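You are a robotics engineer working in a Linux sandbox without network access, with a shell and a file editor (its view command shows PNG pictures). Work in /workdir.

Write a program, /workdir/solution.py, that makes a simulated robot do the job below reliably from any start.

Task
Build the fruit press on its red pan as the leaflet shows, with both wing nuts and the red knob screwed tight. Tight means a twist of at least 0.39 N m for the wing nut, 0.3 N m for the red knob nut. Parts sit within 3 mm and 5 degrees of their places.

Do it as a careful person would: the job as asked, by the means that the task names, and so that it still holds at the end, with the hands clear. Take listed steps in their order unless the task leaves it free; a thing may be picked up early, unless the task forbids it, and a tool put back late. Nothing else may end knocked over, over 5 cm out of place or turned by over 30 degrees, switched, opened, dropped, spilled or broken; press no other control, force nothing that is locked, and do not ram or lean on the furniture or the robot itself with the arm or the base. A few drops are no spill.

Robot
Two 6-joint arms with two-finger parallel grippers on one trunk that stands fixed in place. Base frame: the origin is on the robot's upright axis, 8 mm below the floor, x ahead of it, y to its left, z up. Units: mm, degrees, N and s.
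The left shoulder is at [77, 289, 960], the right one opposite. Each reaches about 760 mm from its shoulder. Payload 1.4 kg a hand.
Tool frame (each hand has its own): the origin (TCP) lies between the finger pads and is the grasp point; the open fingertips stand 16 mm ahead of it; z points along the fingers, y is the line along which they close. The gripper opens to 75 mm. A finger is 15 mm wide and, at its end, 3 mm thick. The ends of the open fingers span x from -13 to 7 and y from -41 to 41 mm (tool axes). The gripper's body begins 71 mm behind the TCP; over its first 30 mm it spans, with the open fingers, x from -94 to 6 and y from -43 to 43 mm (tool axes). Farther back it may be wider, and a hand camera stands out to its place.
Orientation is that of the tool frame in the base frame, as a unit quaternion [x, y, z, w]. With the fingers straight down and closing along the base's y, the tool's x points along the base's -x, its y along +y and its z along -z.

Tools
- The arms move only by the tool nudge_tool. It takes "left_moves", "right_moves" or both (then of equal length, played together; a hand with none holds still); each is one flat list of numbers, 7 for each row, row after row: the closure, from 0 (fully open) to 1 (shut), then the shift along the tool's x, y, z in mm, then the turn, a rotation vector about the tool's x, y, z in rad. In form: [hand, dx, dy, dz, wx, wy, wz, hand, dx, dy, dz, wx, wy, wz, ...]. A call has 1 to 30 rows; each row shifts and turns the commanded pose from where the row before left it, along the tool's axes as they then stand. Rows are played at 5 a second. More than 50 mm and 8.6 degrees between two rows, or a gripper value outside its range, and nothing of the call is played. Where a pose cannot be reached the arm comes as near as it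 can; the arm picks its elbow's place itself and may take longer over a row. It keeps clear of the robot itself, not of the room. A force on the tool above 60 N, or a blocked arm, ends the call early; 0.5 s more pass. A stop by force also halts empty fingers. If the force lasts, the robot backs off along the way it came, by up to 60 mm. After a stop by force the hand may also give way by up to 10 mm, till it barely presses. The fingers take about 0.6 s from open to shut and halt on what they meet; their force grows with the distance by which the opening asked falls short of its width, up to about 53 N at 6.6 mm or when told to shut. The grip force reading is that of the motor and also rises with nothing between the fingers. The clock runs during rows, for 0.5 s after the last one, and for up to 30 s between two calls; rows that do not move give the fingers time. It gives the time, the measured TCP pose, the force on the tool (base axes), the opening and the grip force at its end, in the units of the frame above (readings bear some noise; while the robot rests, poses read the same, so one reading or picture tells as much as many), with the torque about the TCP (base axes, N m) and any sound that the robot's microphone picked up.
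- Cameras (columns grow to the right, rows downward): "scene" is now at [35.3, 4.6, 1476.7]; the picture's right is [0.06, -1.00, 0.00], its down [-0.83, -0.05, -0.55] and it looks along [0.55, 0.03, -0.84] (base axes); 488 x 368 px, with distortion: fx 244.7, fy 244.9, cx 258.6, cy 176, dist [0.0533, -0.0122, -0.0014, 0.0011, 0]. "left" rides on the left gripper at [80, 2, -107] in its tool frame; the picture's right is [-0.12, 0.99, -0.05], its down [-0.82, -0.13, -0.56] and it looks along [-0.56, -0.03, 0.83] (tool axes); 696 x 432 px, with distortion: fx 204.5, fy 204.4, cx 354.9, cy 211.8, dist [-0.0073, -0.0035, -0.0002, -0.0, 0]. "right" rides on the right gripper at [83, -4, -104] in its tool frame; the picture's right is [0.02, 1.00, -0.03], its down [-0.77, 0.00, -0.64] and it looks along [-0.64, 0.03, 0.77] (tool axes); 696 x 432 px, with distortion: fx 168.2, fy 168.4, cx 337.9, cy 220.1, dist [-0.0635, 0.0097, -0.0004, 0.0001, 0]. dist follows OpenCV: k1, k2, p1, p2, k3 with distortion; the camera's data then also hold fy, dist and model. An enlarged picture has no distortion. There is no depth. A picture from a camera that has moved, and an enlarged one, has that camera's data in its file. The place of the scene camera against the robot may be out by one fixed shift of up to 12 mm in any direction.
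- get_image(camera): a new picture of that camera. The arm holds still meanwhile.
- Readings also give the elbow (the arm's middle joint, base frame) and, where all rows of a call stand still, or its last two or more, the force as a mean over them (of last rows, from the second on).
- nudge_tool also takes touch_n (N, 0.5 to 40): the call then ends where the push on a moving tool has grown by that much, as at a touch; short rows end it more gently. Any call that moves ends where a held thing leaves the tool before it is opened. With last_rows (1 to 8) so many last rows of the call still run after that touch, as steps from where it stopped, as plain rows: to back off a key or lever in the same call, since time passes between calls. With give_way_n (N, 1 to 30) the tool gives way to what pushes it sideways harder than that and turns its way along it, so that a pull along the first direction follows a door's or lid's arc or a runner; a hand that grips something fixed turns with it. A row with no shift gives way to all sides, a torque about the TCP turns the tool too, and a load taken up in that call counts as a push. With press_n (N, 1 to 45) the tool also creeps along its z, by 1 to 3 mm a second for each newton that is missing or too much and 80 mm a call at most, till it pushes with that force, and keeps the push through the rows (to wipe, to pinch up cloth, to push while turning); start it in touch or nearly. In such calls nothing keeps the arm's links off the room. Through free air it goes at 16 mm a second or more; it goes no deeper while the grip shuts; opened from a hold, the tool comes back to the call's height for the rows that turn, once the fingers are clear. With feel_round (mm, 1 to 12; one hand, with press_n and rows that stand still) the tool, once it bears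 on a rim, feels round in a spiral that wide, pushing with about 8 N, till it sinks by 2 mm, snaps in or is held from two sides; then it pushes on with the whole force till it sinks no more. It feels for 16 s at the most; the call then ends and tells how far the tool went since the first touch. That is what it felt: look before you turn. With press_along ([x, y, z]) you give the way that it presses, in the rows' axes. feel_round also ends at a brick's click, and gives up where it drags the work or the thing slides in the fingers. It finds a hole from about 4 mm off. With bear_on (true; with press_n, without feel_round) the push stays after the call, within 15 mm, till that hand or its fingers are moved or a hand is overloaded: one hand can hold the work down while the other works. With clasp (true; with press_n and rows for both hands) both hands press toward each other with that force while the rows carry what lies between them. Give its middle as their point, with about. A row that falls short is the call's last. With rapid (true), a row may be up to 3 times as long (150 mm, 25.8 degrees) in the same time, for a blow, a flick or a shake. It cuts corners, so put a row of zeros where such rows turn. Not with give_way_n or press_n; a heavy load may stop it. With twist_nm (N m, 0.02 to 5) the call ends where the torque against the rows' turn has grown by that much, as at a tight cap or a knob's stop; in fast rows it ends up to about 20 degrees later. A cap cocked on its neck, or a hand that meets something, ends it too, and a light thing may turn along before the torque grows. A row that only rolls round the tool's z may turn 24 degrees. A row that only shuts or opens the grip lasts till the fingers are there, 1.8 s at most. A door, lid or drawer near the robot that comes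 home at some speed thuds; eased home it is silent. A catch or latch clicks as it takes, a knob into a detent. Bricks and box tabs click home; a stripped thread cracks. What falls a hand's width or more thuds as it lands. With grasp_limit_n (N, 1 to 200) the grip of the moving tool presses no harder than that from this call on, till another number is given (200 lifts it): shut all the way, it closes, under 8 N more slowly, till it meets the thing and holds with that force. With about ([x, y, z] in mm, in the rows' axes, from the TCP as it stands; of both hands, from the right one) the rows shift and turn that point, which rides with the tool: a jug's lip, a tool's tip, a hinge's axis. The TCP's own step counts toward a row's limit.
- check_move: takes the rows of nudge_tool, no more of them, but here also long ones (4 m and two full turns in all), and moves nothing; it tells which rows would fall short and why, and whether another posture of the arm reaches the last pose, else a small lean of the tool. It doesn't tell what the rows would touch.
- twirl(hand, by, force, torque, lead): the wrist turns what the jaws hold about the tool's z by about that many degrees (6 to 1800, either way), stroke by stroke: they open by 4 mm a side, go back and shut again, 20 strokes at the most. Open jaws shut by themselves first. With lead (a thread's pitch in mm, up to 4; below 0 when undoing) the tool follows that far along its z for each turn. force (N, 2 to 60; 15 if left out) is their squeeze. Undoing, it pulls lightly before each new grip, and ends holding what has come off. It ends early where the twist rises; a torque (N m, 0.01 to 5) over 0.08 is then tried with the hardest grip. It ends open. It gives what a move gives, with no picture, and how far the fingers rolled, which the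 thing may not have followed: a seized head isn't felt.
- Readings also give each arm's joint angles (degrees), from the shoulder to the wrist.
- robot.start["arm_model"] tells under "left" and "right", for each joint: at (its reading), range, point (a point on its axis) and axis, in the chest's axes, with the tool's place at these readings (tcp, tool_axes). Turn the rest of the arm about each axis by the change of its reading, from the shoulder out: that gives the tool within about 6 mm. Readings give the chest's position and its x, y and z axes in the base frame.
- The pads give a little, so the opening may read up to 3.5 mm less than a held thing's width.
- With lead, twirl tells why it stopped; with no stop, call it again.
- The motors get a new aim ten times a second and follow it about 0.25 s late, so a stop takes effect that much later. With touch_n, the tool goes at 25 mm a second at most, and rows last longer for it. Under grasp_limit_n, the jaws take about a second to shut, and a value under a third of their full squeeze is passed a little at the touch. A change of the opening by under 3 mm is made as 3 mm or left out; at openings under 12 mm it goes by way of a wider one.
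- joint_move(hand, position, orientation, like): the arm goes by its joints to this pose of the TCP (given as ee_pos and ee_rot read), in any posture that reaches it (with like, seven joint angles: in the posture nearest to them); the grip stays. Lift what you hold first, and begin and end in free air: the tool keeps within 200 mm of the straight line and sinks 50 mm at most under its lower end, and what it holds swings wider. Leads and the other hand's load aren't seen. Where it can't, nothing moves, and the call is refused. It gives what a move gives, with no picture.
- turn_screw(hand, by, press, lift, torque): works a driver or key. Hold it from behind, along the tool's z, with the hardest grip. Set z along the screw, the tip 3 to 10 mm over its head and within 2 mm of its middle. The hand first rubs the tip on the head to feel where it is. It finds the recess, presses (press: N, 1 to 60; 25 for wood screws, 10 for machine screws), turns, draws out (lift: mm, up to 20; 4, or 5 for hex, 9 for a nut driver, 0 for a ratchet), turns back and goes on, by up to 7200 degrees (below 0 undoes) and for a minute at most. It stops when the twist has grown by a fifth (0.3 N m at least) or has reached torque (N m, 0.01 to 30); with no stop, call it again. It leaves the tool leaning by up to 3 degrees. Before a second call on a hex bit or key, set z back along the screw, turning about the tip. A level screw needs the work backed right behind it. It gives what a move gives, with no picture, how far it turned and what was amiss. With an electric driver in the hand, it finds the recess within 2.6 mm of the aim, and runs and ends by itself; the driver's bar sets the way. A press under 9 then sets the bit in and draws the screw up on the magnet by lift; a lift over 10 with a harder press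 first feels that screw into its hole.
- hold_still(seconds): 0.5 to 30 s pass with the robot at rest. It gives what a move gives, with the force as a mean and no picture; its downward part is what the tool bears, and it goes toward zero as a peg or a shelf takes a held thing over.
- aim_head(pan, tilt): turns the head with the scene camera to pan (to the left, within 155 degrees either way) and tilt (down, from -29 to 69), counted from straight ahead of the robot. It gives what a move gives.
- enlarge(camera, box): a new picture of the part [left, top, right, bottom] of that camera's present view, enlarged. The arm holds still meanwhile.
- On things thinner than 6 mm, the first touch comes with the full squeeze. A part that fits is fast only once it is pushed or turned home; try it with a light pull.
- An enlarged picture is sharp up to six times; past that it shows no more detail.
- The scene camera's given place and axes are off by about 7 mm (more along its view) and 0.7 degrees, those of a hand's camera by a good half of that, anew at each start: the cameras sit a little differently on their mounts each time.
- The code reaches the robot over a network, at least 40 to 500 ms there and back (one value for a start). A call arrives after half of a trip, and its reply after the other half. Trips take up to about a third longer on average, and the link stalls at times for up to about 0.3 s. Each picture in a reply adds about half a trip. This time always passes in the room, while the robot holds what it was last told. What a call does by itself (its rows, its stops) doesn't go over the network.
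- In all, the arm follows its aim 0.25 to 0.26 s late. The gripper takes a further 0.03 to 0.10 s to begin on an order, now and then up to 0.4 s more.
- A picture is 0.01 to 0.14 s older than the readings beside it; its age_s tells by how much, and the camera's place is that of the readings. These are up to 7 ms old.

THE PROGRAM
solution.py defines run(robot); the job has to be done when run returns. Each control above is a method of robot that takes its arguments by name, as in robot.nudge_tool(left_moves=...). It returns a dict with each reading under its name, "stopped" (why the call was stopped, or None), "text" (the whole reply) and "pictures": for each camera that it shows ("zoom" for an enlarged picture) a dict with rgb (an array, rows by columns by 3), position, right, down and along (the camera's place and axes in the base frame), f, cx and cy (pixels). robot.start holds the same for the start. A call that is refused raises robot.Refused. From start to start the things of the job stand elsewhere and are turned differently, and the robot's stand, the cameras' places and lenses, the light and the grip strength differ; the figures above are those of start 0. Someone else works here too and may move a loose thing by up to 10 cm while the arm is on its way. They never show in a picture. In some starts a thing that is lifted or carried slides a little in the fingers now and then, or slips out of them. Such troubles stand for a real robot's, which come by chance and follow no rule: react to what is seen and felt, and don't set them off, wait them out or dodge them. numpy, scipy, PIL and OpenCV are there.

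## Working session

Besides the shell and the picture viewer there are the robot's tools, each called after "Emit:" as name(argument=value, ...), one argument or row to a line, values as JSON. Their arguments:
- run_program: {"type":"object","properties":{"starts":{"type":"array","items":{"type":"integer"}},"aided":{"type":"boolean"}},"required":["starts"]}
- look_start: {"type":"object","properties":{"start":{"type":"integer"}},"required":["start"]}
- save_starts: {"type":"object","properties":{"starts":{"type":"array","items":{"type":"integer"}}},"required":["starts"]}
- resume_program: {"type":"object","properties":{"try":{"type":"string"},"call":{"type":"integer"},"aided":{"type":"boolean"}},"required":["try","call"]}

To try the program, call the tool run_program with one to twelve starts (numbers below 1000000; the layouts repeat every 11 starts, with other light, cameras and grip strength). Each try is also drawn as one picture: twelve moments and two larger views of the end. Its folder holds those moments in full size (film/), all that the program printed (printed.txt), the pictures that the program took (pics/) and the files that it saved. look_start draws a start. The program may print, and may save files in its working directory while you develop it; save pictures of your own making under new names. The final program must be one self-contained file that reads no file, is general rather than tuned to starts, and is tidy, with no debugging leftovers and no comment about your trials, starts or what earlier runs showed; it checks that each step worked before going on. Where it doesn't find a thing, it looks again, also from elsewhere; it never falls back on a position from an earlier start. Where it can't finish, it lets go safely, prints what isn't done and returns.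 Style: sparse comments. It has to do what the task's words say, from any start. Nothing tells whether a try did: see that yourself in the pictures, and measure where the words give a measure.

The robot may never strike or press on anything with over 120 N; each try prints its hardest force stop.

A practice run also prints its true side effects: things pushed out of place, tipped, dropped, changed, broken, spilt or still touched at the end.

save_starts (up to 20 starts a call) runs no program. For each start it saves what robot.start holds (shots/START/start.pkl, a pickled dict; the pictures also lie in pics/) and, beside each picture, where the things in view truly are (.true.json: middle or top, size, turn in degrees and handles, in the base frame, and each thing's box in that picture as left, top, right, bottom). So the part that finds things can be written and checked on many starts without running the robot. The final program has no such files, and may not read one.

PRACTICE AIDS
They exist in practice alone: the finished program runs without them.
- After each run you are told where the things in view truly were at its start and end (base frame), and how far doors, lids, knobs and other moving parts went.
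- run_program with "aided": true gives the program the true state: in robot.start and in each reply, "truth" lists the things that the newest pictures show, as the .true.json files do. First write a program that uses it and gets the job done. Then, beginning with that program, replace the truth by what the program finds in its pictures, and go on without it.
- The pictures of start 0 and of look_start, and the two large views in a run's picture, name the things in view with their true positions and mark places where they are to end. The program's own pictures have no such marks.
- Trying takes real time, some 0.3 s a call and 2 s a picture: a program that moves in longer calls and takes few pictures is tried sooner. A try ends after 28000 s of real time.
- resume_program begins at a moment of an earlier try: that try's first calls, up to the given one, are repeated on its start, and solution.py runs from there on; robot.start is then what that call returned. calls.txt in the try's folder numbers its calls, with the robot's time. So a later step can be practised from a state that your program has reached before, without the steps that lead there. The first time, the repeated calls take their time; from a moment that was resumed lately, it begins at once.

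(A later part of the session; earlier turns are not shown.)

```bash
cd /workdir && cat src/view.py src/solid.py
```

```text
def lens_matrix(lens):
    return np.array([[lens["f"], 0, lens["cx"] - 0.5], [0, lens.get("fy", lens["f"]), lens["cy"] - 0.5], [0, 0, 1]])


def distorted(lens, rays):
    points = np.c_[rays, np.ones(len(rays))]
    return cv2.projectPoints(points, np.zeros(3), np.zeros(3), lens_matrix(lens),
                             np.array(lens.get("dist", [0] * 5), float))[0][:, 0]


class View:
    """An undistorted picture with the pose of its camera and whatever of the robot blocks it."""

    def __init__(self, rgb, f, centre, camera, valid=None):
        self.rgb, self.f, self.centre, self.pose = rgb, f, np.asarray(centre, float), camera
        self.valid = np.ones(rgb.shape[:2], bool) if valid is None else valid
        self.blocks = []
        self.cache = {}

    @classmethod
    def of(cls, picture, camera):
        rgb, matrix = picture["rgb"], lens_matrix(picture)
        valid = None
        if "dist" in picture:
            flat = matrix.copy()
            flat[1, 1] = flat[0, 0]
            u, v = cv2.initUndistortRectifyMap(matrix, np.array(picture["dist"], float), None, flat,
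                                               rgb.shape[1::-1], cv2.CV_32FC1)
            valid = (u > 0) & (v > 0) & (u < rgb.shape[1] - 1) & (v < rgb.shape[0] - 1)
            rgb = cv2.remap(rgb, u, v, cv2.INTER_CUBIC, borderMode=cv2.BORDER_REPLICATE)
        return cls(rgb, picture["f"], matrix[:2, 2], camera, valid)

    @property
    def eye(self):
        return self.pose[:3, 3]

    def rebase(self, change):
        self.pose = change @ self.pose
        self.blocks = [(shape, change @ at) for shape, at in self.blocks]

    def project(self, points):
        local = apply(inv(self.pose), points)
        depth = np.maximum(local[..., 2], 1e-3)
        return local[..., :2] / depth[..., None] * self.f + self.centre, local[..., 2]

    def inside(self, uv, border=2):
        height, width = self.valid.shape
        u, v = uv[..., 0], uv[..., 1]
        ok = (u >= border) & (v >= border) & (u < width - border - 1) & (v < height - border - 1)
        return ok & self.valid[np.clip(v, 0, height - 1).astype(int), np.clip(u, 0, width - 1).astype(int)]

    def on_plane(self, uv, z):
        rays = np.c_[(np.atleast_2d(uv) - self.centre) / self.f, np.ones(len(np.atleast_2d(uv)))] @ self.pose[:3, :3].T
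        return self.eye + rays * ((z - self.eye[2]) / rays[:, 2:])


def features(view, keep):
    grey = cv2.cvtColor(view.rgb, cv2.COLOR_RGB2GRAY)
    sift = cv2.SIFT_create(2000, contrastThreshold=0.02, enable_precise_upscale=True)
    keys, codes = sift.detectAndCompute(grey, (keep & view.valid).astype(np.uint8))
    if len(keys) < 20:
        return np.zeros((0, 2)), np.zeros((0, 128), np.float32), np.zeros(0)
    rays = (np.array([k.pt for k in keys]) - view.centre) / view.f
    weight = view.f / np.sqrt(np.maximum(1, np.array([k.size for k in keys]) / 4))
    return rays, np.sqrt(codes / codes.sum(axis=1, keepdims=True)), weight


def tracks(views, found):
    """Chains matching features; gives each sighting's view, point number, ray and weight."""
    first = np.cumsum([0] + [len(f[0]) for f in found])
    links = []
    for i, j in itertools.combinations(range(len(views)), 2):
        if views[i].pose[:3, 2] @ views[j].pose[:3, 2] < 0.4 or min(len(found[i][0]), len(found[j][0])) < 20:
            continue
        likeness = found[i][1] @ found[j][1].T
        rows, best = np.arange(len(likeness)), likeness.argmax(axis=1)
        top = likeness[rows, best]
        mutual = likeness.max(axis=0)[best] <= top
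        likeness[rows, best] = 0
        good = np.flatnonzero(mutual & (1 - top < 0.68 * (1 - likeness.max(axis=1))))
        if len(good) < 14:
            continue
        _, agree = cv2.findEssentialMat(found[i][0][good], found[j][0][best[good]], np.eye(3), cv2.USAC_ACCURATE,
                                        0.999, 1 / min(views[i].f, views[j].f))
        if agree is not None and agree.sum() >= 13 and agree.mean() > 0.35:
            links += [(-top[k], first[i] + k, first[j] + best[k]) for k in good[agree[:, 0] > 0]]
    owner = np.repeat(np.arange(len(views)), np.diff(first))
    group = {}
    for _, a, b in sorted(links):
        one, other = group.setdefault(a, {owner[a]: a}), group.setdefault(b, {owner[b]: b})
        if not one.keys() & other.keys():
            one.update(other)
            group.update({k: one for k in other.values()})
    chains = [list(g.values()) for g in {id(g): g for g in group.values()}.values() if len(g) >= 2]
    if len(chains) < 100:
        raise Trouble("the cameras show too little to calibrate the arms")
    members = np.concatenate(chains)
    number = np.repeat(np.arange(len(chains)), [len(c) for c in chains])
    return (owner[members], number, np.vstack([f[0] for f in found])[members],
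            np.concatenate([f[2] for f in found])[members])


def summed(index, values, count):
    total = np.zeros((count,) + values.shape[1:])
    np.add.at(total, index, values)
    return total


def triangulate(cameras, seen_by, number, rays):
    count = number.max() + 1
    way = unit(np.einsum("nij,nj->ni", cameras[seen_by, :3, :3], np.c_[rays, np.ones(len(rays))]))
    across = np.eye(3) - way[:, :, None] * way[:, None]
    eyes = cameras[seen_by, :3, 3]
    lhs = summed(number, across + 3e-4 * np.eye(3), count)
    rhs = summed(number, np.einsum("nij,nj->ni", across, eyes) + 3e-4 * (eyes + 1000 * way), count)
    return np.linalg.solve(lhs, rhs[..., None])[..., 0]


def adjust(model, spread, firmness, seen_by, number, rays, weight):
    """Bundle adjustment in which model(errors) predicts the cameras to within firmness."""
    errors = np.zeros(len(spread))
    cameras = model(errors)
    size, count = 6 * len(cameras), number.max() + 1
    tie = 1 / np.ravel(firmness) ** 2
    rows = np.broadcast_to(6 * seen_by[:, None, None] + np.arange(6)[:, None], (len(rays), 6, 3)).ravel()
    columns = np.broadcast_to(3 * number[:, None, None] + np.arange(3), (len(rays), 6, 3)).ravel()
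    for turn in range(32):
        expected = model(errors)
        if turn in (0, 3, 6, 10, 14, 20):
            points = triangulate(cameras, seen_by, number, rays)
            slope = np.column_stack([np.ravel([gap(a, b) for a, b in zip(model(errors + 0.01 * d), expected)]) /
                                     (0.01 * s) for d, s in zip(np.diag(spread), spread)])
        axes = cameras[seen_by, :3, :3]
        reach = points[number] - cameras[seen_by, :3, 3]
        local = np.einsum("nji,nj->ni", axes, reach)
        depth = np.maximum(local[:, 2:], 40)
        miss = (local[:, :2] / depth - rays) * weight[:, None]
        by_local = np.concatenate([np.tile(np.eye(2), (len(rays), 1, 1)), -(local[:, :2] / depth)[..., None]], axis=2)
        by_point = np.einsum("nij,nkj->nik", by_local, axes) * (weight[:, None] / depth)[..., None]
        by_camera = np.concatenate([-by_point, np.cross(by_point, reach[:, None])], axis=2)
        off = np.linalg.norm(miss, axis=1)
        trust = (local[:, 2] > 40) / (1 + (off / max(0.5, 15 * 0.78 ** turn)) ** 2) / 0.4 ** 2
        pair = lambda a, b: np.einsum("n,nia,nib->nab", trust, a, b)
        pull = lambda a: np.einsum("n,nia,ni->na", trust, a, miss)
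        point_block = summed(number, pair(by_point, by_point), count)
        point_block = np.linalg.inv(point_block * (1 + 1e-5 * np.eye(3)) + 1e-5 * np.eye(3))
        point_block = sparse.bsr_matrix((point_block, np.arange(count), np.arange(count + 1))).tocsr()
        point_pull = summed(number, pull(by_point), count).ravel()
        mixed = sparse.csr_matrix((pair(by_camera, by_point).ravel(), (rows, columns)), shape=(size, 3 * count))
        link = np.hstack([np.eye(size), -slope])
        stray = np.ravel([gap(a, b) for a, b in zip(cameras, expected)])
        lhs = link.T @ (link * tie[:, None]) + np.diag(np.r_[np.zeros(size), spread ** -2])
        rhs = link.T @ (tie * stray) + np.r_[np.zeros(size), errors / spread ** 2]
        lhs[:size, :size] += (sparse.block_diag(list(summed(seen_by, pair(by_camera, by_camera), len(cameras)))) -
                              mixed @ point_block @ mixed.T).toarray()
        rhs[:size] += summed(seen_by, pull(by_camera), len(cameras)).ravel() - mixed @ (point_block @ point_pull)
        step = -np.linalg.solve(lhs, rhs)
        points = points - (point_block @ (point_pull + mixed.T @ step[:size])).reshape(-1, 3)
        cameras = np.array([nudged(c, d) for c, d in zip(cameras, step[:size].reshape(-1, 6))])
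        errors = errors + step[size:]
    firm = (np.bincount(number, off < 1) >= 3) & (np.bincount(number, off > 1.5) == 0)
    return errors, cameras, points[firm]


def calibrate(rig, shots, scene_view):
    """Finds the arms' joint offsets, bases and camera mounts, and the scene camera's pose, from pictures of the room."""
    views = [view for _, _, _, view in shots] + [scene_view]
    found = []
    for arm, _, _, view in shots:
        dark = np.percentile([v.rgb.max(axis=2) for a, _, _, v in shots if a is arm], 70, axis=0) < 105
        dark[:int(view.centre[1] - 0.15 * view.f)] = False
        found.append(features(view, cv2.dilate(dark.astype(np.uint8), np.ones((21, 21))) == 0))
    found.append(features(scene_view, True))
    arms = list(rig.arms.values())
    mounts, scene = [arm.mount for arm in arms], rig.scene
    spread = np.r_[np.tile(np.r_[np.radians([0.3, 0.7, 0.7, 2.5, 2.5, 3]), [8] * 3, [0.012] * 3, 3, 3, 6, [0.008] * 3], 2),
                   [7] * 3, [0.01] * 3]

    def model(errors):
        for arm, mount, own in zip(arms, mounts, errors[:36].reshape(2, 18)):
            arm.offset = own[:6]
            arm.base = nudged(pose(base_of(arm.hand)), own[6:12]) @ pose(-base_of(arm.hand))
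            arm.mount = mount @ nudged(np.eye(4), own[12:])
        return np.array([arm.true_pose(q, slack) @ arm.mount for arm, q, slack, _ in shots] +
                        [nudged(scene, errors[36:])])

    firmness = [[0.35] * 3 + [0.0012] * 3] * len(views)
    errors, cameras, cloud = adjust(model, spread, firmness, *tracks(views, found))
    model(errors)
    for view, camera in zip(views, cameras):
        view.pose = camera
    rig.scene = cameras[-1]
    return cloud


def box_around(rig, name, points, most):
    """The box of a camera's plain picture that holds the points, enlarging no more than most times."""
    lens = rig.lens[name]
    local = apply(inv(rig.camera(name)), points)
    rays = local[:, :2] / np.maximum(local[:, 2:], 20)
    size = np.array(lens["size"])
    uv = np.clip(distorted(lens, np.clip(rays, -0.55 * size / lens["f"], 0.55 * size / lens["f"])), 0, size)
    half = np.maximum(np.ptp(uv, axis=0), size / most) / 2
    middle = np.clip((uv.min(axis=0) + uv.max(axis=0)) / 2, half, size - half)
    return middle - half, middle + half


def enlarged(rig, name, low, high):
    box = [int(v) for v in np.r_[np.floor(low), np.ceil(high)].clip(0, np.tile(rig.lens[name]["size"], 2))]
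    return View.of(rig.robot.enlarge(camera=name, box=box)["pictures"]["zoom"], rig.camera(name))


def mosaic(rig, points, f):
    """One scene picture of focal length f, put together from enlargements that cover the points."""
    lens = rig.lens["scene"]
    low, high = box_around(rig, "scene", points, 6)
    tile = np.array(lens["size"]) * lens["f"] / f
    counts = np.maximum(1, np.ceil((high - low) / tile - 0.1)).astype(int)
    step = (high - low) / counts
    tiles = [enlarged(rig, "scene", low + step * k - 2, low + step * np.add(k, 1) + 2) for k in np.ndindex(*counts)]
    if len(tiles) == 1:
        return tiles[0]
    corners = np.array([(np.array([[0, 0], t.rgb.shape[1::-1]]) - t.centre) / t.f for t in tiles]).reshape(-1, 2)
    centre, size = -corners.min(axis=0) * f, tuple(int(v) for v in np.ptp(corners, axis=0) * f)
    total, weight = np.zeros(size[::-1] + (3,), np.float32), np.zeros(size[::-1], np.float32)
    for view in tiles:
        warp = np.c_[np.eye(2) * f / view.f, centre - view.centre * f / view.f]
        fade = np.minimum(ndimage.distance_transform_edt(np.pad(view.valid, 1))[1:-1, 1:-1] - 1, 12)
        fade = cv2.warpAffine(fade.astype(np.float32), warp, size)
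        total += fade[..., None] * cv2.warpAffine(view.rgb, warp, size, flags=cv2.INTER_CUBIC,
                                                  borderMode=cv2.BORDER_REPLICATE)
        weight += fade
    rgb = np.clip(total / np.maximum(weight, 1e-6)[..., None], 0, 255).astype(np.uint8)
    return View(rgb, f, centre, rig.scene, ndimage.binary_erosion(weight > 0.5, iterations=3))


PARK = np.radians([-60, 0, 95, 70, 0, 0])
CALIBRATION = np.radians([
    [-31, -22, 97, 71, -7, -61], [-9, 31, 57, 79, -27, -102], [46, 1, 113, 63, 45, -83], [51, 30, 77, 72, 53, -83],
    [43, -9, 124, 16, 34, -76], [10, -39, 116, 65, 22, -51], [49, -41, 140, 28, 15, 101], [44, 27, 48, 79, 19, 91],
    [6, 2, 105, 49, -51, 32], [-10, 12, 104, 61, -57, 108], [-24, 14, 103, 77, -45, 72]])


def mirrored(arm, q):
    side = SIDE[arm.hand]
    return q * [side, 1, 1, 1, side, side]


def tour(rig):
    """Pictures from many postures high over the table; leaves both arms parked."""
    shots = []
    for arm in rig.arms.values():
        arm.swing(mirrored(arm, PARK))
    for arm in rig.arms.values():
        for q in CALIBRATION:
            arm.swing(mirrored(arm, q), rest=2)
            picture = rig.robot.get_image(camera=arm.hand)["pictures"][arm.hand]
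            shots.append((arm, arm.q, arm.slack, View.of(picture, camera_pose(picture))))
        arm.swing(mirrored(arm, PARK))
    return shots


def polygon(radius, z, sides=24, at=(0, 0), phase=0.0):
    a = phase + np.arange(sides) * 2 * np.pi / sides
    return np.c_[at[0] + radius * np.cos(a), at[1] + radius * np.sin(a), np.full(sides, float(z))]


def octagon(apothem, z):
    return polygon(apothem / np.cos(np.pi / 8), z, 8, phase=np.pi / 8)


def oblong(x0, x1, y0, y1, z):
    return np.array([[x0, y0, z], [x1, y0, z], [x1, y1, z], [x0, y1, z]], float)


def square(half, z):
    return oblong(-half, half, -half, half, z)


def turned(points, angle):
    return np.asarray(points, float) @ rot_z(angle).T


def between(a, b, count):
    return a + np.outer((np.arange(count) + 0.5) / count, b - a)


class Solid:
    """A convex body given by its corners."""

    def __init__(self, *corners):
        self.corners = np.vstack(corners)
        hull = ConvexHull(self.corners)
        self.faces = self.corners[hull.simplices]
        self.planes = hull.equations[np.unique(hull.equations.round(4), axis=0, return_index=True)[1]]
        self.middle = (self.corners.min(axis=0) + self.corners.max(axis=0)) / 2
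        self.radius = np.linalg.norm(self.corners - self.middle, axis=1).max()

    def distance(self, points):
        return (points @ self.planes[:, :3].T + self.planes[:, 3]).max(axis=-1)

    def hides(self, points, eye, grow):
        rays = eye - points
        rate = rays @ self.planes[:, :3].T
        cross = (grow - points @ self.planes[:, :3].T - self.planes[:, 3]) / np.where(rate == 0, 1e-9, rate)
        return np.where(rate < 0, cross, 0).max(axis=1).clip(0) < np.where(rate >= 0, cross, 1).min(axis=1).clip(None, 1)

    def skin(self, step):
        """Points on the surface, about step apart."""
        points = [self.corners]
        for a, b, c in self.faces:
            count = int(1.5 * max(np.linalg.norm(b - a), np.linalg.norm(c - a), np.linalg.norm(c - b)) / step) + 1
            i, j = np.triu_indices(count + 1)
            points.append(a + np.outer(i / count, b - a) + np.outer(1 - j / count, c - a))
        points = np.vstack(points)
        return points[np.unique(np.round(points / step), axis=0, return_index=True)[1]]


class Shape:
    """Convex solids, and the lines and round outlines by which a part is seen."""

    def __init__(self, step=3.0):
        self.step = step
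        self.solids, self.rounds = [], []
        self.points, self.tangents = np.zeros((0, 3)), np.zeros((0, 3))

    def solid(self, *corners):
        self.solids.append(Solid(*corners))

    def mark(self, points, tangents):
        self.points = np.vstack([self.points, points])
        self.tangents = np.vstack([self.tangents, np.broadcast_to(tangents, points.shape)])

    def lines(self, starts, ends):
        for a, b in zip(starts, ends):
            self.mark(between(a, b, max(1, int(np.linalg.norm(b - a) / self.step))), unit(b - a))

    def loops(self, *loops):
        for corners in loops:
            self.lines(corners, np.roll(corners, -1, axis=0))

    def circle(self, radius, z, at=(0, 0)):
        count = max(20, int(2 * np.pi * radius / self.step))
        self.mark(polygon(radius, z, count, at), polygon(1, 0, count, phase=np.pi / 2))

    def prism(self, bottom, top):
        self.solid(bottom, top)
        self.loops(bottom, top)
        self.lines(bottom, top)

    def round(self, a, b, radius):
        a, b = np.array(a, float), np.array(b, float)
        ring = polygon(radius, 0, 16) @ Rotation.align_vectors([b - a], [UP])[0].as_matrix().T
        self.solid(a + ring, b + ring)
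        self.rounds.append((a, b, radius))

    def post(self, radius, z0, z1, at=(0, 0), bore=0):
        self.round([*at, z0], [*at, z1], radius)
        self.circle(radius, z0, at)
        self.circle(radius, z1, at)
        if bore:
            self.circle(bore, z1 - 0.3, at)

    def scaled(self, size):
        shape = Shape(self.step)
        shape.solids = [Solid(solid.corners * size) for solid in self.solids]
        shape.rounds = [(a * size, b * size, radius * size) for a, b, radius in self.rounds]
        shape.mark(self.points * size, self.tangents)
        return shape

    def add(self, other, place):
        self.solids += [Solid(apply(place, solid.corners)) for solid in other.solids]
        self.rounds += [(apply(place, a), apply(place, b), radius) for a, b, radius in other.rounds]
        self.mark(apply(place, other.points), other.tangents @ place[:3, :3].T)

    def corners(self):
        return np.vstack([solid.corners for solid in self.solids])

    def skin(self):
        return np.vstack([solid.skin(self.step + 2) for solid in self.solids])

    def core(self):
        return np.vstack([(solid.corners + solid.corners.mean(axis=0)) / 2 for solid in self.solids])

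    def distance(self, points):
        return np.min([solid.distance(points) for solid in self.solids], axis=0)

    def balls(self):
        return np.array([solid.middle for solid in self.solids]), np.array([solid.radius for solid in self.solids])

    def outline(self, eye):
        """Points and directions of all lines, with those that round surfaces show to the eye."""
        points, tangents = [self.points], [self.tangents]
        for a, b, radius in self.rounds:
            axis, count = unit(b - a), max(2, int(np.linalg.norm(b - a) / self.step))
            facing = eye - a - (eye - a) @ axis * axis
            lean = min(radius / np.linalg.norm(facing), 0.99)
            facing = unit(facing)
            aside = np.sqrt(1 - lean ** 2) * np.cross(axis, facing)
            points += [between(a, b, count) + radius * (lean * facing + side * aside) for side in (-1, 1)]
            tangents.append(np.tile(axis, (2 * count, 1)))
        return np.vstack(points), np.vstack(tangents)

    def hides(self, points, eye, grow):
        middles, radii = self.balls
        rays = unit(points - eye)
        along = (middles - eye) @ rays.T
        close = ((middles - eye) ** 2).sum(axis=1)[:, None] - along ** 2 < (radii[:, None] + abs(grow)) ** 2
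        hidden = np.zeros(len(points), bool)
        for k in np.flatnonzero(close.any(axis=1)):
            if self.solids[k].distance(eye) > 3:
                hidden[close[k]] |= self.solids[k].hides(points[close[k]], eye, grow)
        return hidden
```

```bash
cd /workdir && cat src/shapes.py src/fit.py
```

```text
ROD, ROD_TOP, PAN_FLOOR, TRAY = 88.55, 164.0, 17.0, 5.2


def pan_shape():
    def rim(inset, z):
        arc = polygon(51 - inset, z, 24)[:7] + [65.2, 26.2, 0]
        return np.vstack([arc, arc[::-1] * [-1, 1, 1], arc * [-1, -1, 1], arc[::-1] * [1, -1, 1]])

    shape = Shape(4)
    shape.solid(rim(0, -PAN_FLOOR), rim(0, 0))
    shape.loops(rim(0, 10.5), rim(0, -7))
    edges = [rim(0, 0), rim(0, 10.5), rim(3.3, 10.5), rim(6, 0)]
    corners = [0, 3, 6, 7, 10, 13, 14, 17, 20, 21, 24, 27]
    for a, b in zip(corners, np.roll(corners, 1)):
        shape.solid(*[edge[[a, b]] for edge in edges])
    for x in (-ROD, ROD):
        shape.round([x, 0, 0], [x, 0, ROD_TOP], 4.6)
        for radius, z in (4.6, 0), (4.6, 146), (3.7, ROD_TOP):
            shape.circle(radius, z, (x, 0))
    return shape


def add_eyes(shape, radius, height, neck, root):
    for side in (-1, 1):
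        shape.post(radius, 0, height, (side * ROD, 0), 5.2)
        low, high = [oblong(side * root, side * (ROD - np.sqrt(radius ** 2 - neck ** 2)), -neck, neck, z) for z in (0, height)]
        shape.solid(low, high)
        shape.lines([*low[::2], *high[::2]], [*low[1::2], *high[1::2]])


def band_shape(inner, outer, eye_height, pockets):
    shape = Shape()
    edges = [octagon(apothem, z) for apothem in (inner, outer) for z in (0, 16.3)]
    shape.loops(*edges)
    shape.lines([*edges[0], *edges[2]], [*edges[1], *edges[3]])
    for k in range(8):
        shape.solid(*[edge[[k - 1, k]] for edge in edges])
        if pockets:
            shape.loops(turned(oblong(46, 58.4, -16.5, 16.5, 16.3), k * np.pi / 4))
    add_eyes(shape, 11.1, eye_height, 6.3, outer)
    return shape


def stave_shape():
    shape = Shape()
    low, high = [oblong(-15.8, 15.8, -5.5, 5.5, z) for z in (2.7, 90.4)]
    foot, top = [oblong(-14, 14, -3.8, 3.8, z) for z in (0, 93.1)]
    shape.solid(foot, low, high, top)
    shape.loops(low, high, top)
    shape.lines(low, high)
    return shape


def turned_shape(step, *posts, bore=0):
    shape = Shape(step)
    for post in posts:
        shape.post(*post, bore=bore)
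    return shape


def beam_shape():
    shape = turned_shape(3, (15.7, 0, 21.5), (11.1, 64.4, 68.3))
    add_eyes(shape, 12, 14, 9.8, 12.3)
    shape.round([0, 0, 21.5], [0, 0, 64.4], 7.2)
    shape.prism(square(5.6, 68.3), square(5.25, 81))
    shape.round([0, 0, 81], [0, 0, 92], 3.5)
    shape.circle(2.9, 92)
    return shape


def nut_shape():
    shape = turned_shape(1.5, (9.4, 0, 12.1), bore=4.9)
    wing = np.array([[9, 0, 3.2], [19.2, 0, 10.2], [21, 0, 22], [13, 0, 22], [9, 0, 12.4]])
    for angle in (0, np.pi):
        shape.prism(turned(wing - [0, 2.05, 0], angle), turned(wing + [0, 2.05, 0], angle))
    return shape


def handle_shape():
    shape = Shape(2)
    shape.prism(square(11.9, 0), square(11.9, 12.4))
    shape.loops(square(6.6, 12.4))
    for way in polygon(1, 0, 4):
        shape.round(11.9 * way + 7.2 * UP, 37 * way + 7.2 * UP, 4.1)
        shape.post(7.25, 3.6, 11, 43.8 * way[:2])
        shape.solid(polygon(7.25, 11, 12, 43.8 * way), polygon(3.7, 14.6, 12, 43.8 * way))
        shape.circle(3.7, 14.6, 43.8 * way[:2])
    return shape


SHAPES = {
    "pan": pan_shape(),
    "ring": band_shape(43.4, 61, 10.3, True),
    "hoop": band_shape(59.2, 61.9, 16, False),
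    "stave": stave_shape(),
    "long sleeve": turned_shape(2, (8.75, 0, 60.4), bore=5.15),
    "short sleeve": turned_shape(2, (8.75, 0, 41.5), bore=5.15),
    "plate": turned_shape(3, (42.1, 0, 13.2), (18.5, 15, 18.7), (10.2, 19, 122.6)),
    "beam": beam_shape(),
    "nut": nut_shape(),
    "handle": handle_shape(),
    "knob": turned_shape(1.5, (8, 0, 7), (15, 7, 18.2)),
}
SYMMETRY = {"pan": 2, "ring": 2, "hoop": 2, "stave": 2, "beam": 2, "nut": 2, "handle": 4}


def finger_shape():
    """The finger on the tool's +y side with the jaws shut."""
    shape = Shape()
    cuts = [np.array([[back, inner, z], [5.5, inner, z], [5.5, front, z], [max(back, -12), front, z], [back, rear, z]])
            for z, back, inner, front, rear in [(15.5, -7, 0, 3, 3), (0, -20.5, 0, 5, 4), (-12, -31, 0, 9, 5),
                                                (-35, -54, 1, 20, 8), (-46, -72, 2, 27, 12), (-52, -98, 2, 30, 20),
                                                (-70, -98, 2, 30, 20)]]
    for a, b in zip(cuts, cuts[1:]):
        shape.solid(a, b)
    return shape


def palm_shape(camera):
    shape = Shape(7)
    shape.solid(oblong(-95, 6, -44, 44, -56), oblong(-95, 6, -44, 44, -90))
    shape.solid(oblong(-95, -70, -17, 17, -90), oblong(-95, -70, -17, 17, -112))
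    shape.round([-44, 0, -90], [-44, 0, -180], 30)
    x, y, z = camera
    shape.solid(*[oblong(x - 14, x + 18, y - 14, y + 14, z + dz) for dz in (4, -30)])
    shape.solid(*[oblong(-20, x, min(y, 0) - 12, max(y, 0) + 12, z + dz) for dz in (-10, -24)])
    return shape


FINGER = finger_shape()
LINK = Shape()
LINK.solid(polygon(28, -45, 6), polygon(52, 0, 6), polygon(28, 45, 6))
MIRROR = np.diag([1.0, -1, 1, 1])


def jaws(tool, width):
    return [(FINGER, tool @ side @ pose([0, width / 2, 0])) for side in (np.eye(4), MIRROR)]


EDGE = 7.0
BINS = 12


def contrast(gx, gy, nx, ny):
    across, along = gx * nx + gy * ny, gy * nx - gx * ny
    return np.maximum(np.sqrt((across ** 2).sum(axis=-1)) - np.sqrt((along ** 2).sum(axis=-1)), 0)


class Edges:
    """The edges of a view, shrunk by half octaves."""

    def __init__(self, view, level):
        shrink = 2 ** (-level / 2)
        rgb = cv2.GaussianBlur(view.rgb, (0, 0), 0.4 / shrink) if level else view.rgb
        size = tuple(int(n * shrink) for n in rgb.shape[1::-1])
        rgb = cv2.warpAffine(rgb, np.eye(2, 3) * shrink, size)
        valid = cv2.warpAffine(view.valid.astype(np.uint8), np.eye(2, 3) * shrink, size, flags=cv2.INTER_NEAREST)
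        self.view = View(rgb, view.f * shrink, view.centre * shrink, view.pose, valid > 0)
        tone = cv2.GaussianBlur(np.sqrt(rgb.astype(np.float32) + 6) * 22, (0, 0), 0.8)
        self.slopes = [cv2.Scharr(tone, -1, dx, 1 - dx, scale=0.06) for dx in (1, 0)]

    @staticmethod
    def of(view, point, per_mm):
        """The edges at a scale that shows the point with no more than about per_mm pixels a millimetre."""
        level = int(np.clip(round(2 * np.log2(view.f / max(view.project(point)[1], 30) / per_mm)), 0, 8))
        if level not in view.cache:
            view.cache[level] = Edges(view, level)
        view.cache[level].view.pose = view.pose
        return view.cache[level]

    def normals(self, points, tangents):
        uv = self.view.project(points)[0]
        way = self.view.project(points + 0.1 * tangents)[0] - uv
        return uv, unit(way[:, ::-1] * [1, -1] + 1e-9)

    def nearest(self, uv, normal, width):
        """Offset along each normal to the likeliest edge within about width pixels, and how clear that edge is."""
        offsets = np.arange(-int(4.4 * width) - 2, int(4.4 * width) + 3) / 2
        spots = uv[:, None] + offsets[:, None] * normal[:, None]
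        side = (normal[:, ::-1] * [1.2, -1.2])[:, None]
        gx, gy = [sum(cv2.remap(g, (spots + k * side).astype(np.float32), None, cv2.INTER_LINEAR) for k in (-1, 0, 1)) / 3
                  for g in self.slopes]
        size = contrast(gx, gy, normal[:, 0, None, None], normal[:, 1, None, None])
        size = ndimage.convolve1d(size, [0.25, 0.5, 0.25], axis=1)
        before, here, after = size[:, :-2], size[:, 1:-1], size[:, 2:]
        peak = (here > before) & (here >= after)
        places = offsets[1:-1] + peak * (before - after) / np.minimum(before + after - 2 * here, -1e-6) / 4
        clear = peak * here ** 2 / (here ** 2 + EDGE ** 2)
        best = np.arange(len(uv)), (clear * here ** 0.3 * np.exp(-0.5 * (places / width) ** 2)).argmax(axis=1)
        return places[best], clear[best]

    def evidence(self):
        """For each direction, how much more of an edge lies at each pixel than around it."""
        gx, gy = self.slopes
        xx, xy, yy = [cv2.GaussianBlur((a * b).sum(axis=2), (0, 0), 0.7) for a, b in ((gx, gx), (gx, gy), (gy, gy))]
        angle, size = np.arctan2(2 * xy, xx - yy) / 2, np.hypot(2 * xy, xx - yy)
        v, u = np.indices(size.shape, np.float32)
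        clear = size / (size + EDGE ** 2) * ndimage.binary_erosion(self.view.valid, iterations=3)
        for k in (-1, 1):
            clear *= size >= cv2.remap(size, u + k * np.cos(angle), v + k * np.sin(angle), cv2.INTER_LINEAR)
        maps = []
        for k in range(BINS):
            own = (clear * np.clip(1.7 - np.abs(wrap(angle - k * np.pi / BINS, np.pi)) * BINS / np.pi, 0, 1)).astype(np.float32)
            near = np.minimum(3 * cv2.GaussianBlur(own, (0, 0), 1.2), 1)
            maps.append(np.uint8(120 * (near - cv2.blur(near, (17, 17)) + 1) + 0.5))
        return maps


def visible(shape, place, view, blocks=()):
    """The points and directions of the shape's lines that the view shows, and their share of those facing it."""
    eye = apply(inv(place), view.eye)
    points, tangents = shape.outline(eye)
    facing = ~shape.hides(points, eye, -0.35)
    points, tangents = apply(place, points[facing]), tangents[facing] @ place[:3, :3].T
    uv, depth = view.project(points)
    seen = view.inside(uv, 4) & (depth > 25)
    for other, at in [*view.blocks, *blocks]:
        if seen.any():
            back = inv(at)
            seen[seen] = ~other.hides(apply(back, points[seen]), apply(back, view.eye), -0.2)
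    return points[seen], tangents[seen], seen.mean() if len(seen) else 0.0


def scan(shape, places, views, cell, count=0, axes=np.eye(3)[:2], blocks=(), most=80):
    """How well the shape's lines meet edges, for each place shifted by up to count cells along both axes."""
    size = 2 * count + 1
    total = np.zeros((len(places), size, size), np.float32)
    for view in views:
        edges = Edges.of(view, places[0][:3, 3], 1.7 / cell)
        small = edges.view
        lens = np.array([[small.f, 0, small.centre[0]], [0, small.f, small.centre[1]], [0, 0, 1]]) @ view.pose[:3, :3].T
        warp = np.c_[lens @ axes.T * cell, np.zeros(3)]
        for sheet, place in zip(total, places):
            points, tangents, share = visible(shape, place, view, blocks)
            pick = np.unique(np.linspace(0, len(points) - 1, min(len(points), most)).astype(int))
            normal = edges.normals(points[pick], tangents[pick])[1]
            bins = np.round(np.arctan2(normal[:, 1], normal[:, 0]) * BINS / np.pi).astype(int) % BINS
            votes = np.zeros((size, size), np.float32)
            for corner, k in zip((points[pick] - view.eye - count * cell * axes.sum(axis=0)) @ lens.T, bins):
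                warp[:, 2] = corner
                votes += cv2.warpPerspective(edges.evidence[k], warp, (size, size), borderValue=120,
                                             flags=cv2.INTER_LINEAR | cv2.WARP_INVERSE_MAP)
            if len(pick):
                sheet += (votes / len(pick) / 120 - 1) * share
    return total / len(views)


def peaks(scores, places, cell, number, axes=np.eye(3)[:2]):
    """The best separate maxima of a scan, as scores and places."""
    best, count = scores.max(axis=0), scores.shape[1] // 2
    rows, columns = np.nonzero(best == ndimage.maximum_filter(best, 5))
    order = np.argsort(-best[rows, columns])[:number]
    return [(best[j, i], nudged(places[scores[:, j, i].argmax()], np.r_[(np.array([i, j]) - count) * cell @ axes, 0, 0, 0]))
            for j, i in zip(rows[order], columns[order])]


class Fit(NamedTuple):
    pose: np.ndarray
    quality: float
    seen: float
    size: float


def refine(shape, place, views, spread, blocks=(), widths=(2, 1.2, 0.7, 0.4), frame=None, prior=None):
    """Fits the shape's lines to the views' edges. Spread is how far the place may stray from the prior,
    as shifts and turns in the frame's axes; a seventh number lets the size change too."""
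    prior = place if prior is None else prior
    frame = pose(place[:3, 3]) if frame is None else frame
    firm = np.r_[spread, 1e-6][:7] ** -2.0
    to_frame = np.kron(np.eye(2), frame[:3, :3].T)
    size, quality, seen = 1.0, 0.0, 0.0
    for width in widths:
        sights = []
        for view in views:
            points, tangents, share = visible(shape, place, view, blocks)
            depth = view.project(points)[1]
            bands = np.log(depth.max(initial=1) / depth) // 0.5
            for band in np.unique(bands) if len(points) >= 8 else ():
                some = bands == band
                sights.append((Edges.of(view, points[some].mean(axis=0), 2.5 / width), apply(inv(place), points[some]),
                               tangents[some] @ place[:3, :3], share * some.mean(), min(1, 150 / len(points))))
        for _ in range(3):
            stray = np.r_[to_frame @ gap(place @ inv(prior) @ frame, frame), size - 1]
            lhs, rhs, marks = np.diag(firm), -firm * stray, []
            for edges, points, tangents, share, worth in sights:
                points, view = apply(place, points * size), edges.view
                uv, normal = edges.normals(points, tangents @ place[:3, :3].T)
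                per_mm = view.f / view.project(points)[1]
                reach = max(1.2, width * np.median(per_mm))
                offset, clear = edges.nearest(uv, normal, reach)
                push = np.c_[normal, -((uv - view.centre) * normal).sum(axis=1) / view.f] @ view.pose[:3, :3].T * per_mm[:, None]
                slope = np.c_[np.c_[push, np.cross(points - frame[:3, 3], push)] @ to_frame.T,
                              ((points - place[:3, 3]) * push).sum(axis=1)]
                weight = worth * clear / (offset ** 2 + (0.6 * reach) ** 2)
                lhs += slope.T @ (slope * weight[:, None])
                rhs += slope.T @ (weight * offset)
                marks.append([share * np.mean(clear * np.exp(-0.5 * (offset / max(0.8, 0.5 * reach)) ** 2)), share])
            step = np.linalg.solve(lhs, rhs)
            place = frame @ nudged(np.eye(4), step[:6]) @ inv(frame) @ place
            size += step[6]
            if marks:
                quality, seen = np.sum(marks, axis=0)
                quality /= seen
    return Fit(place, quality, seen, size)
```

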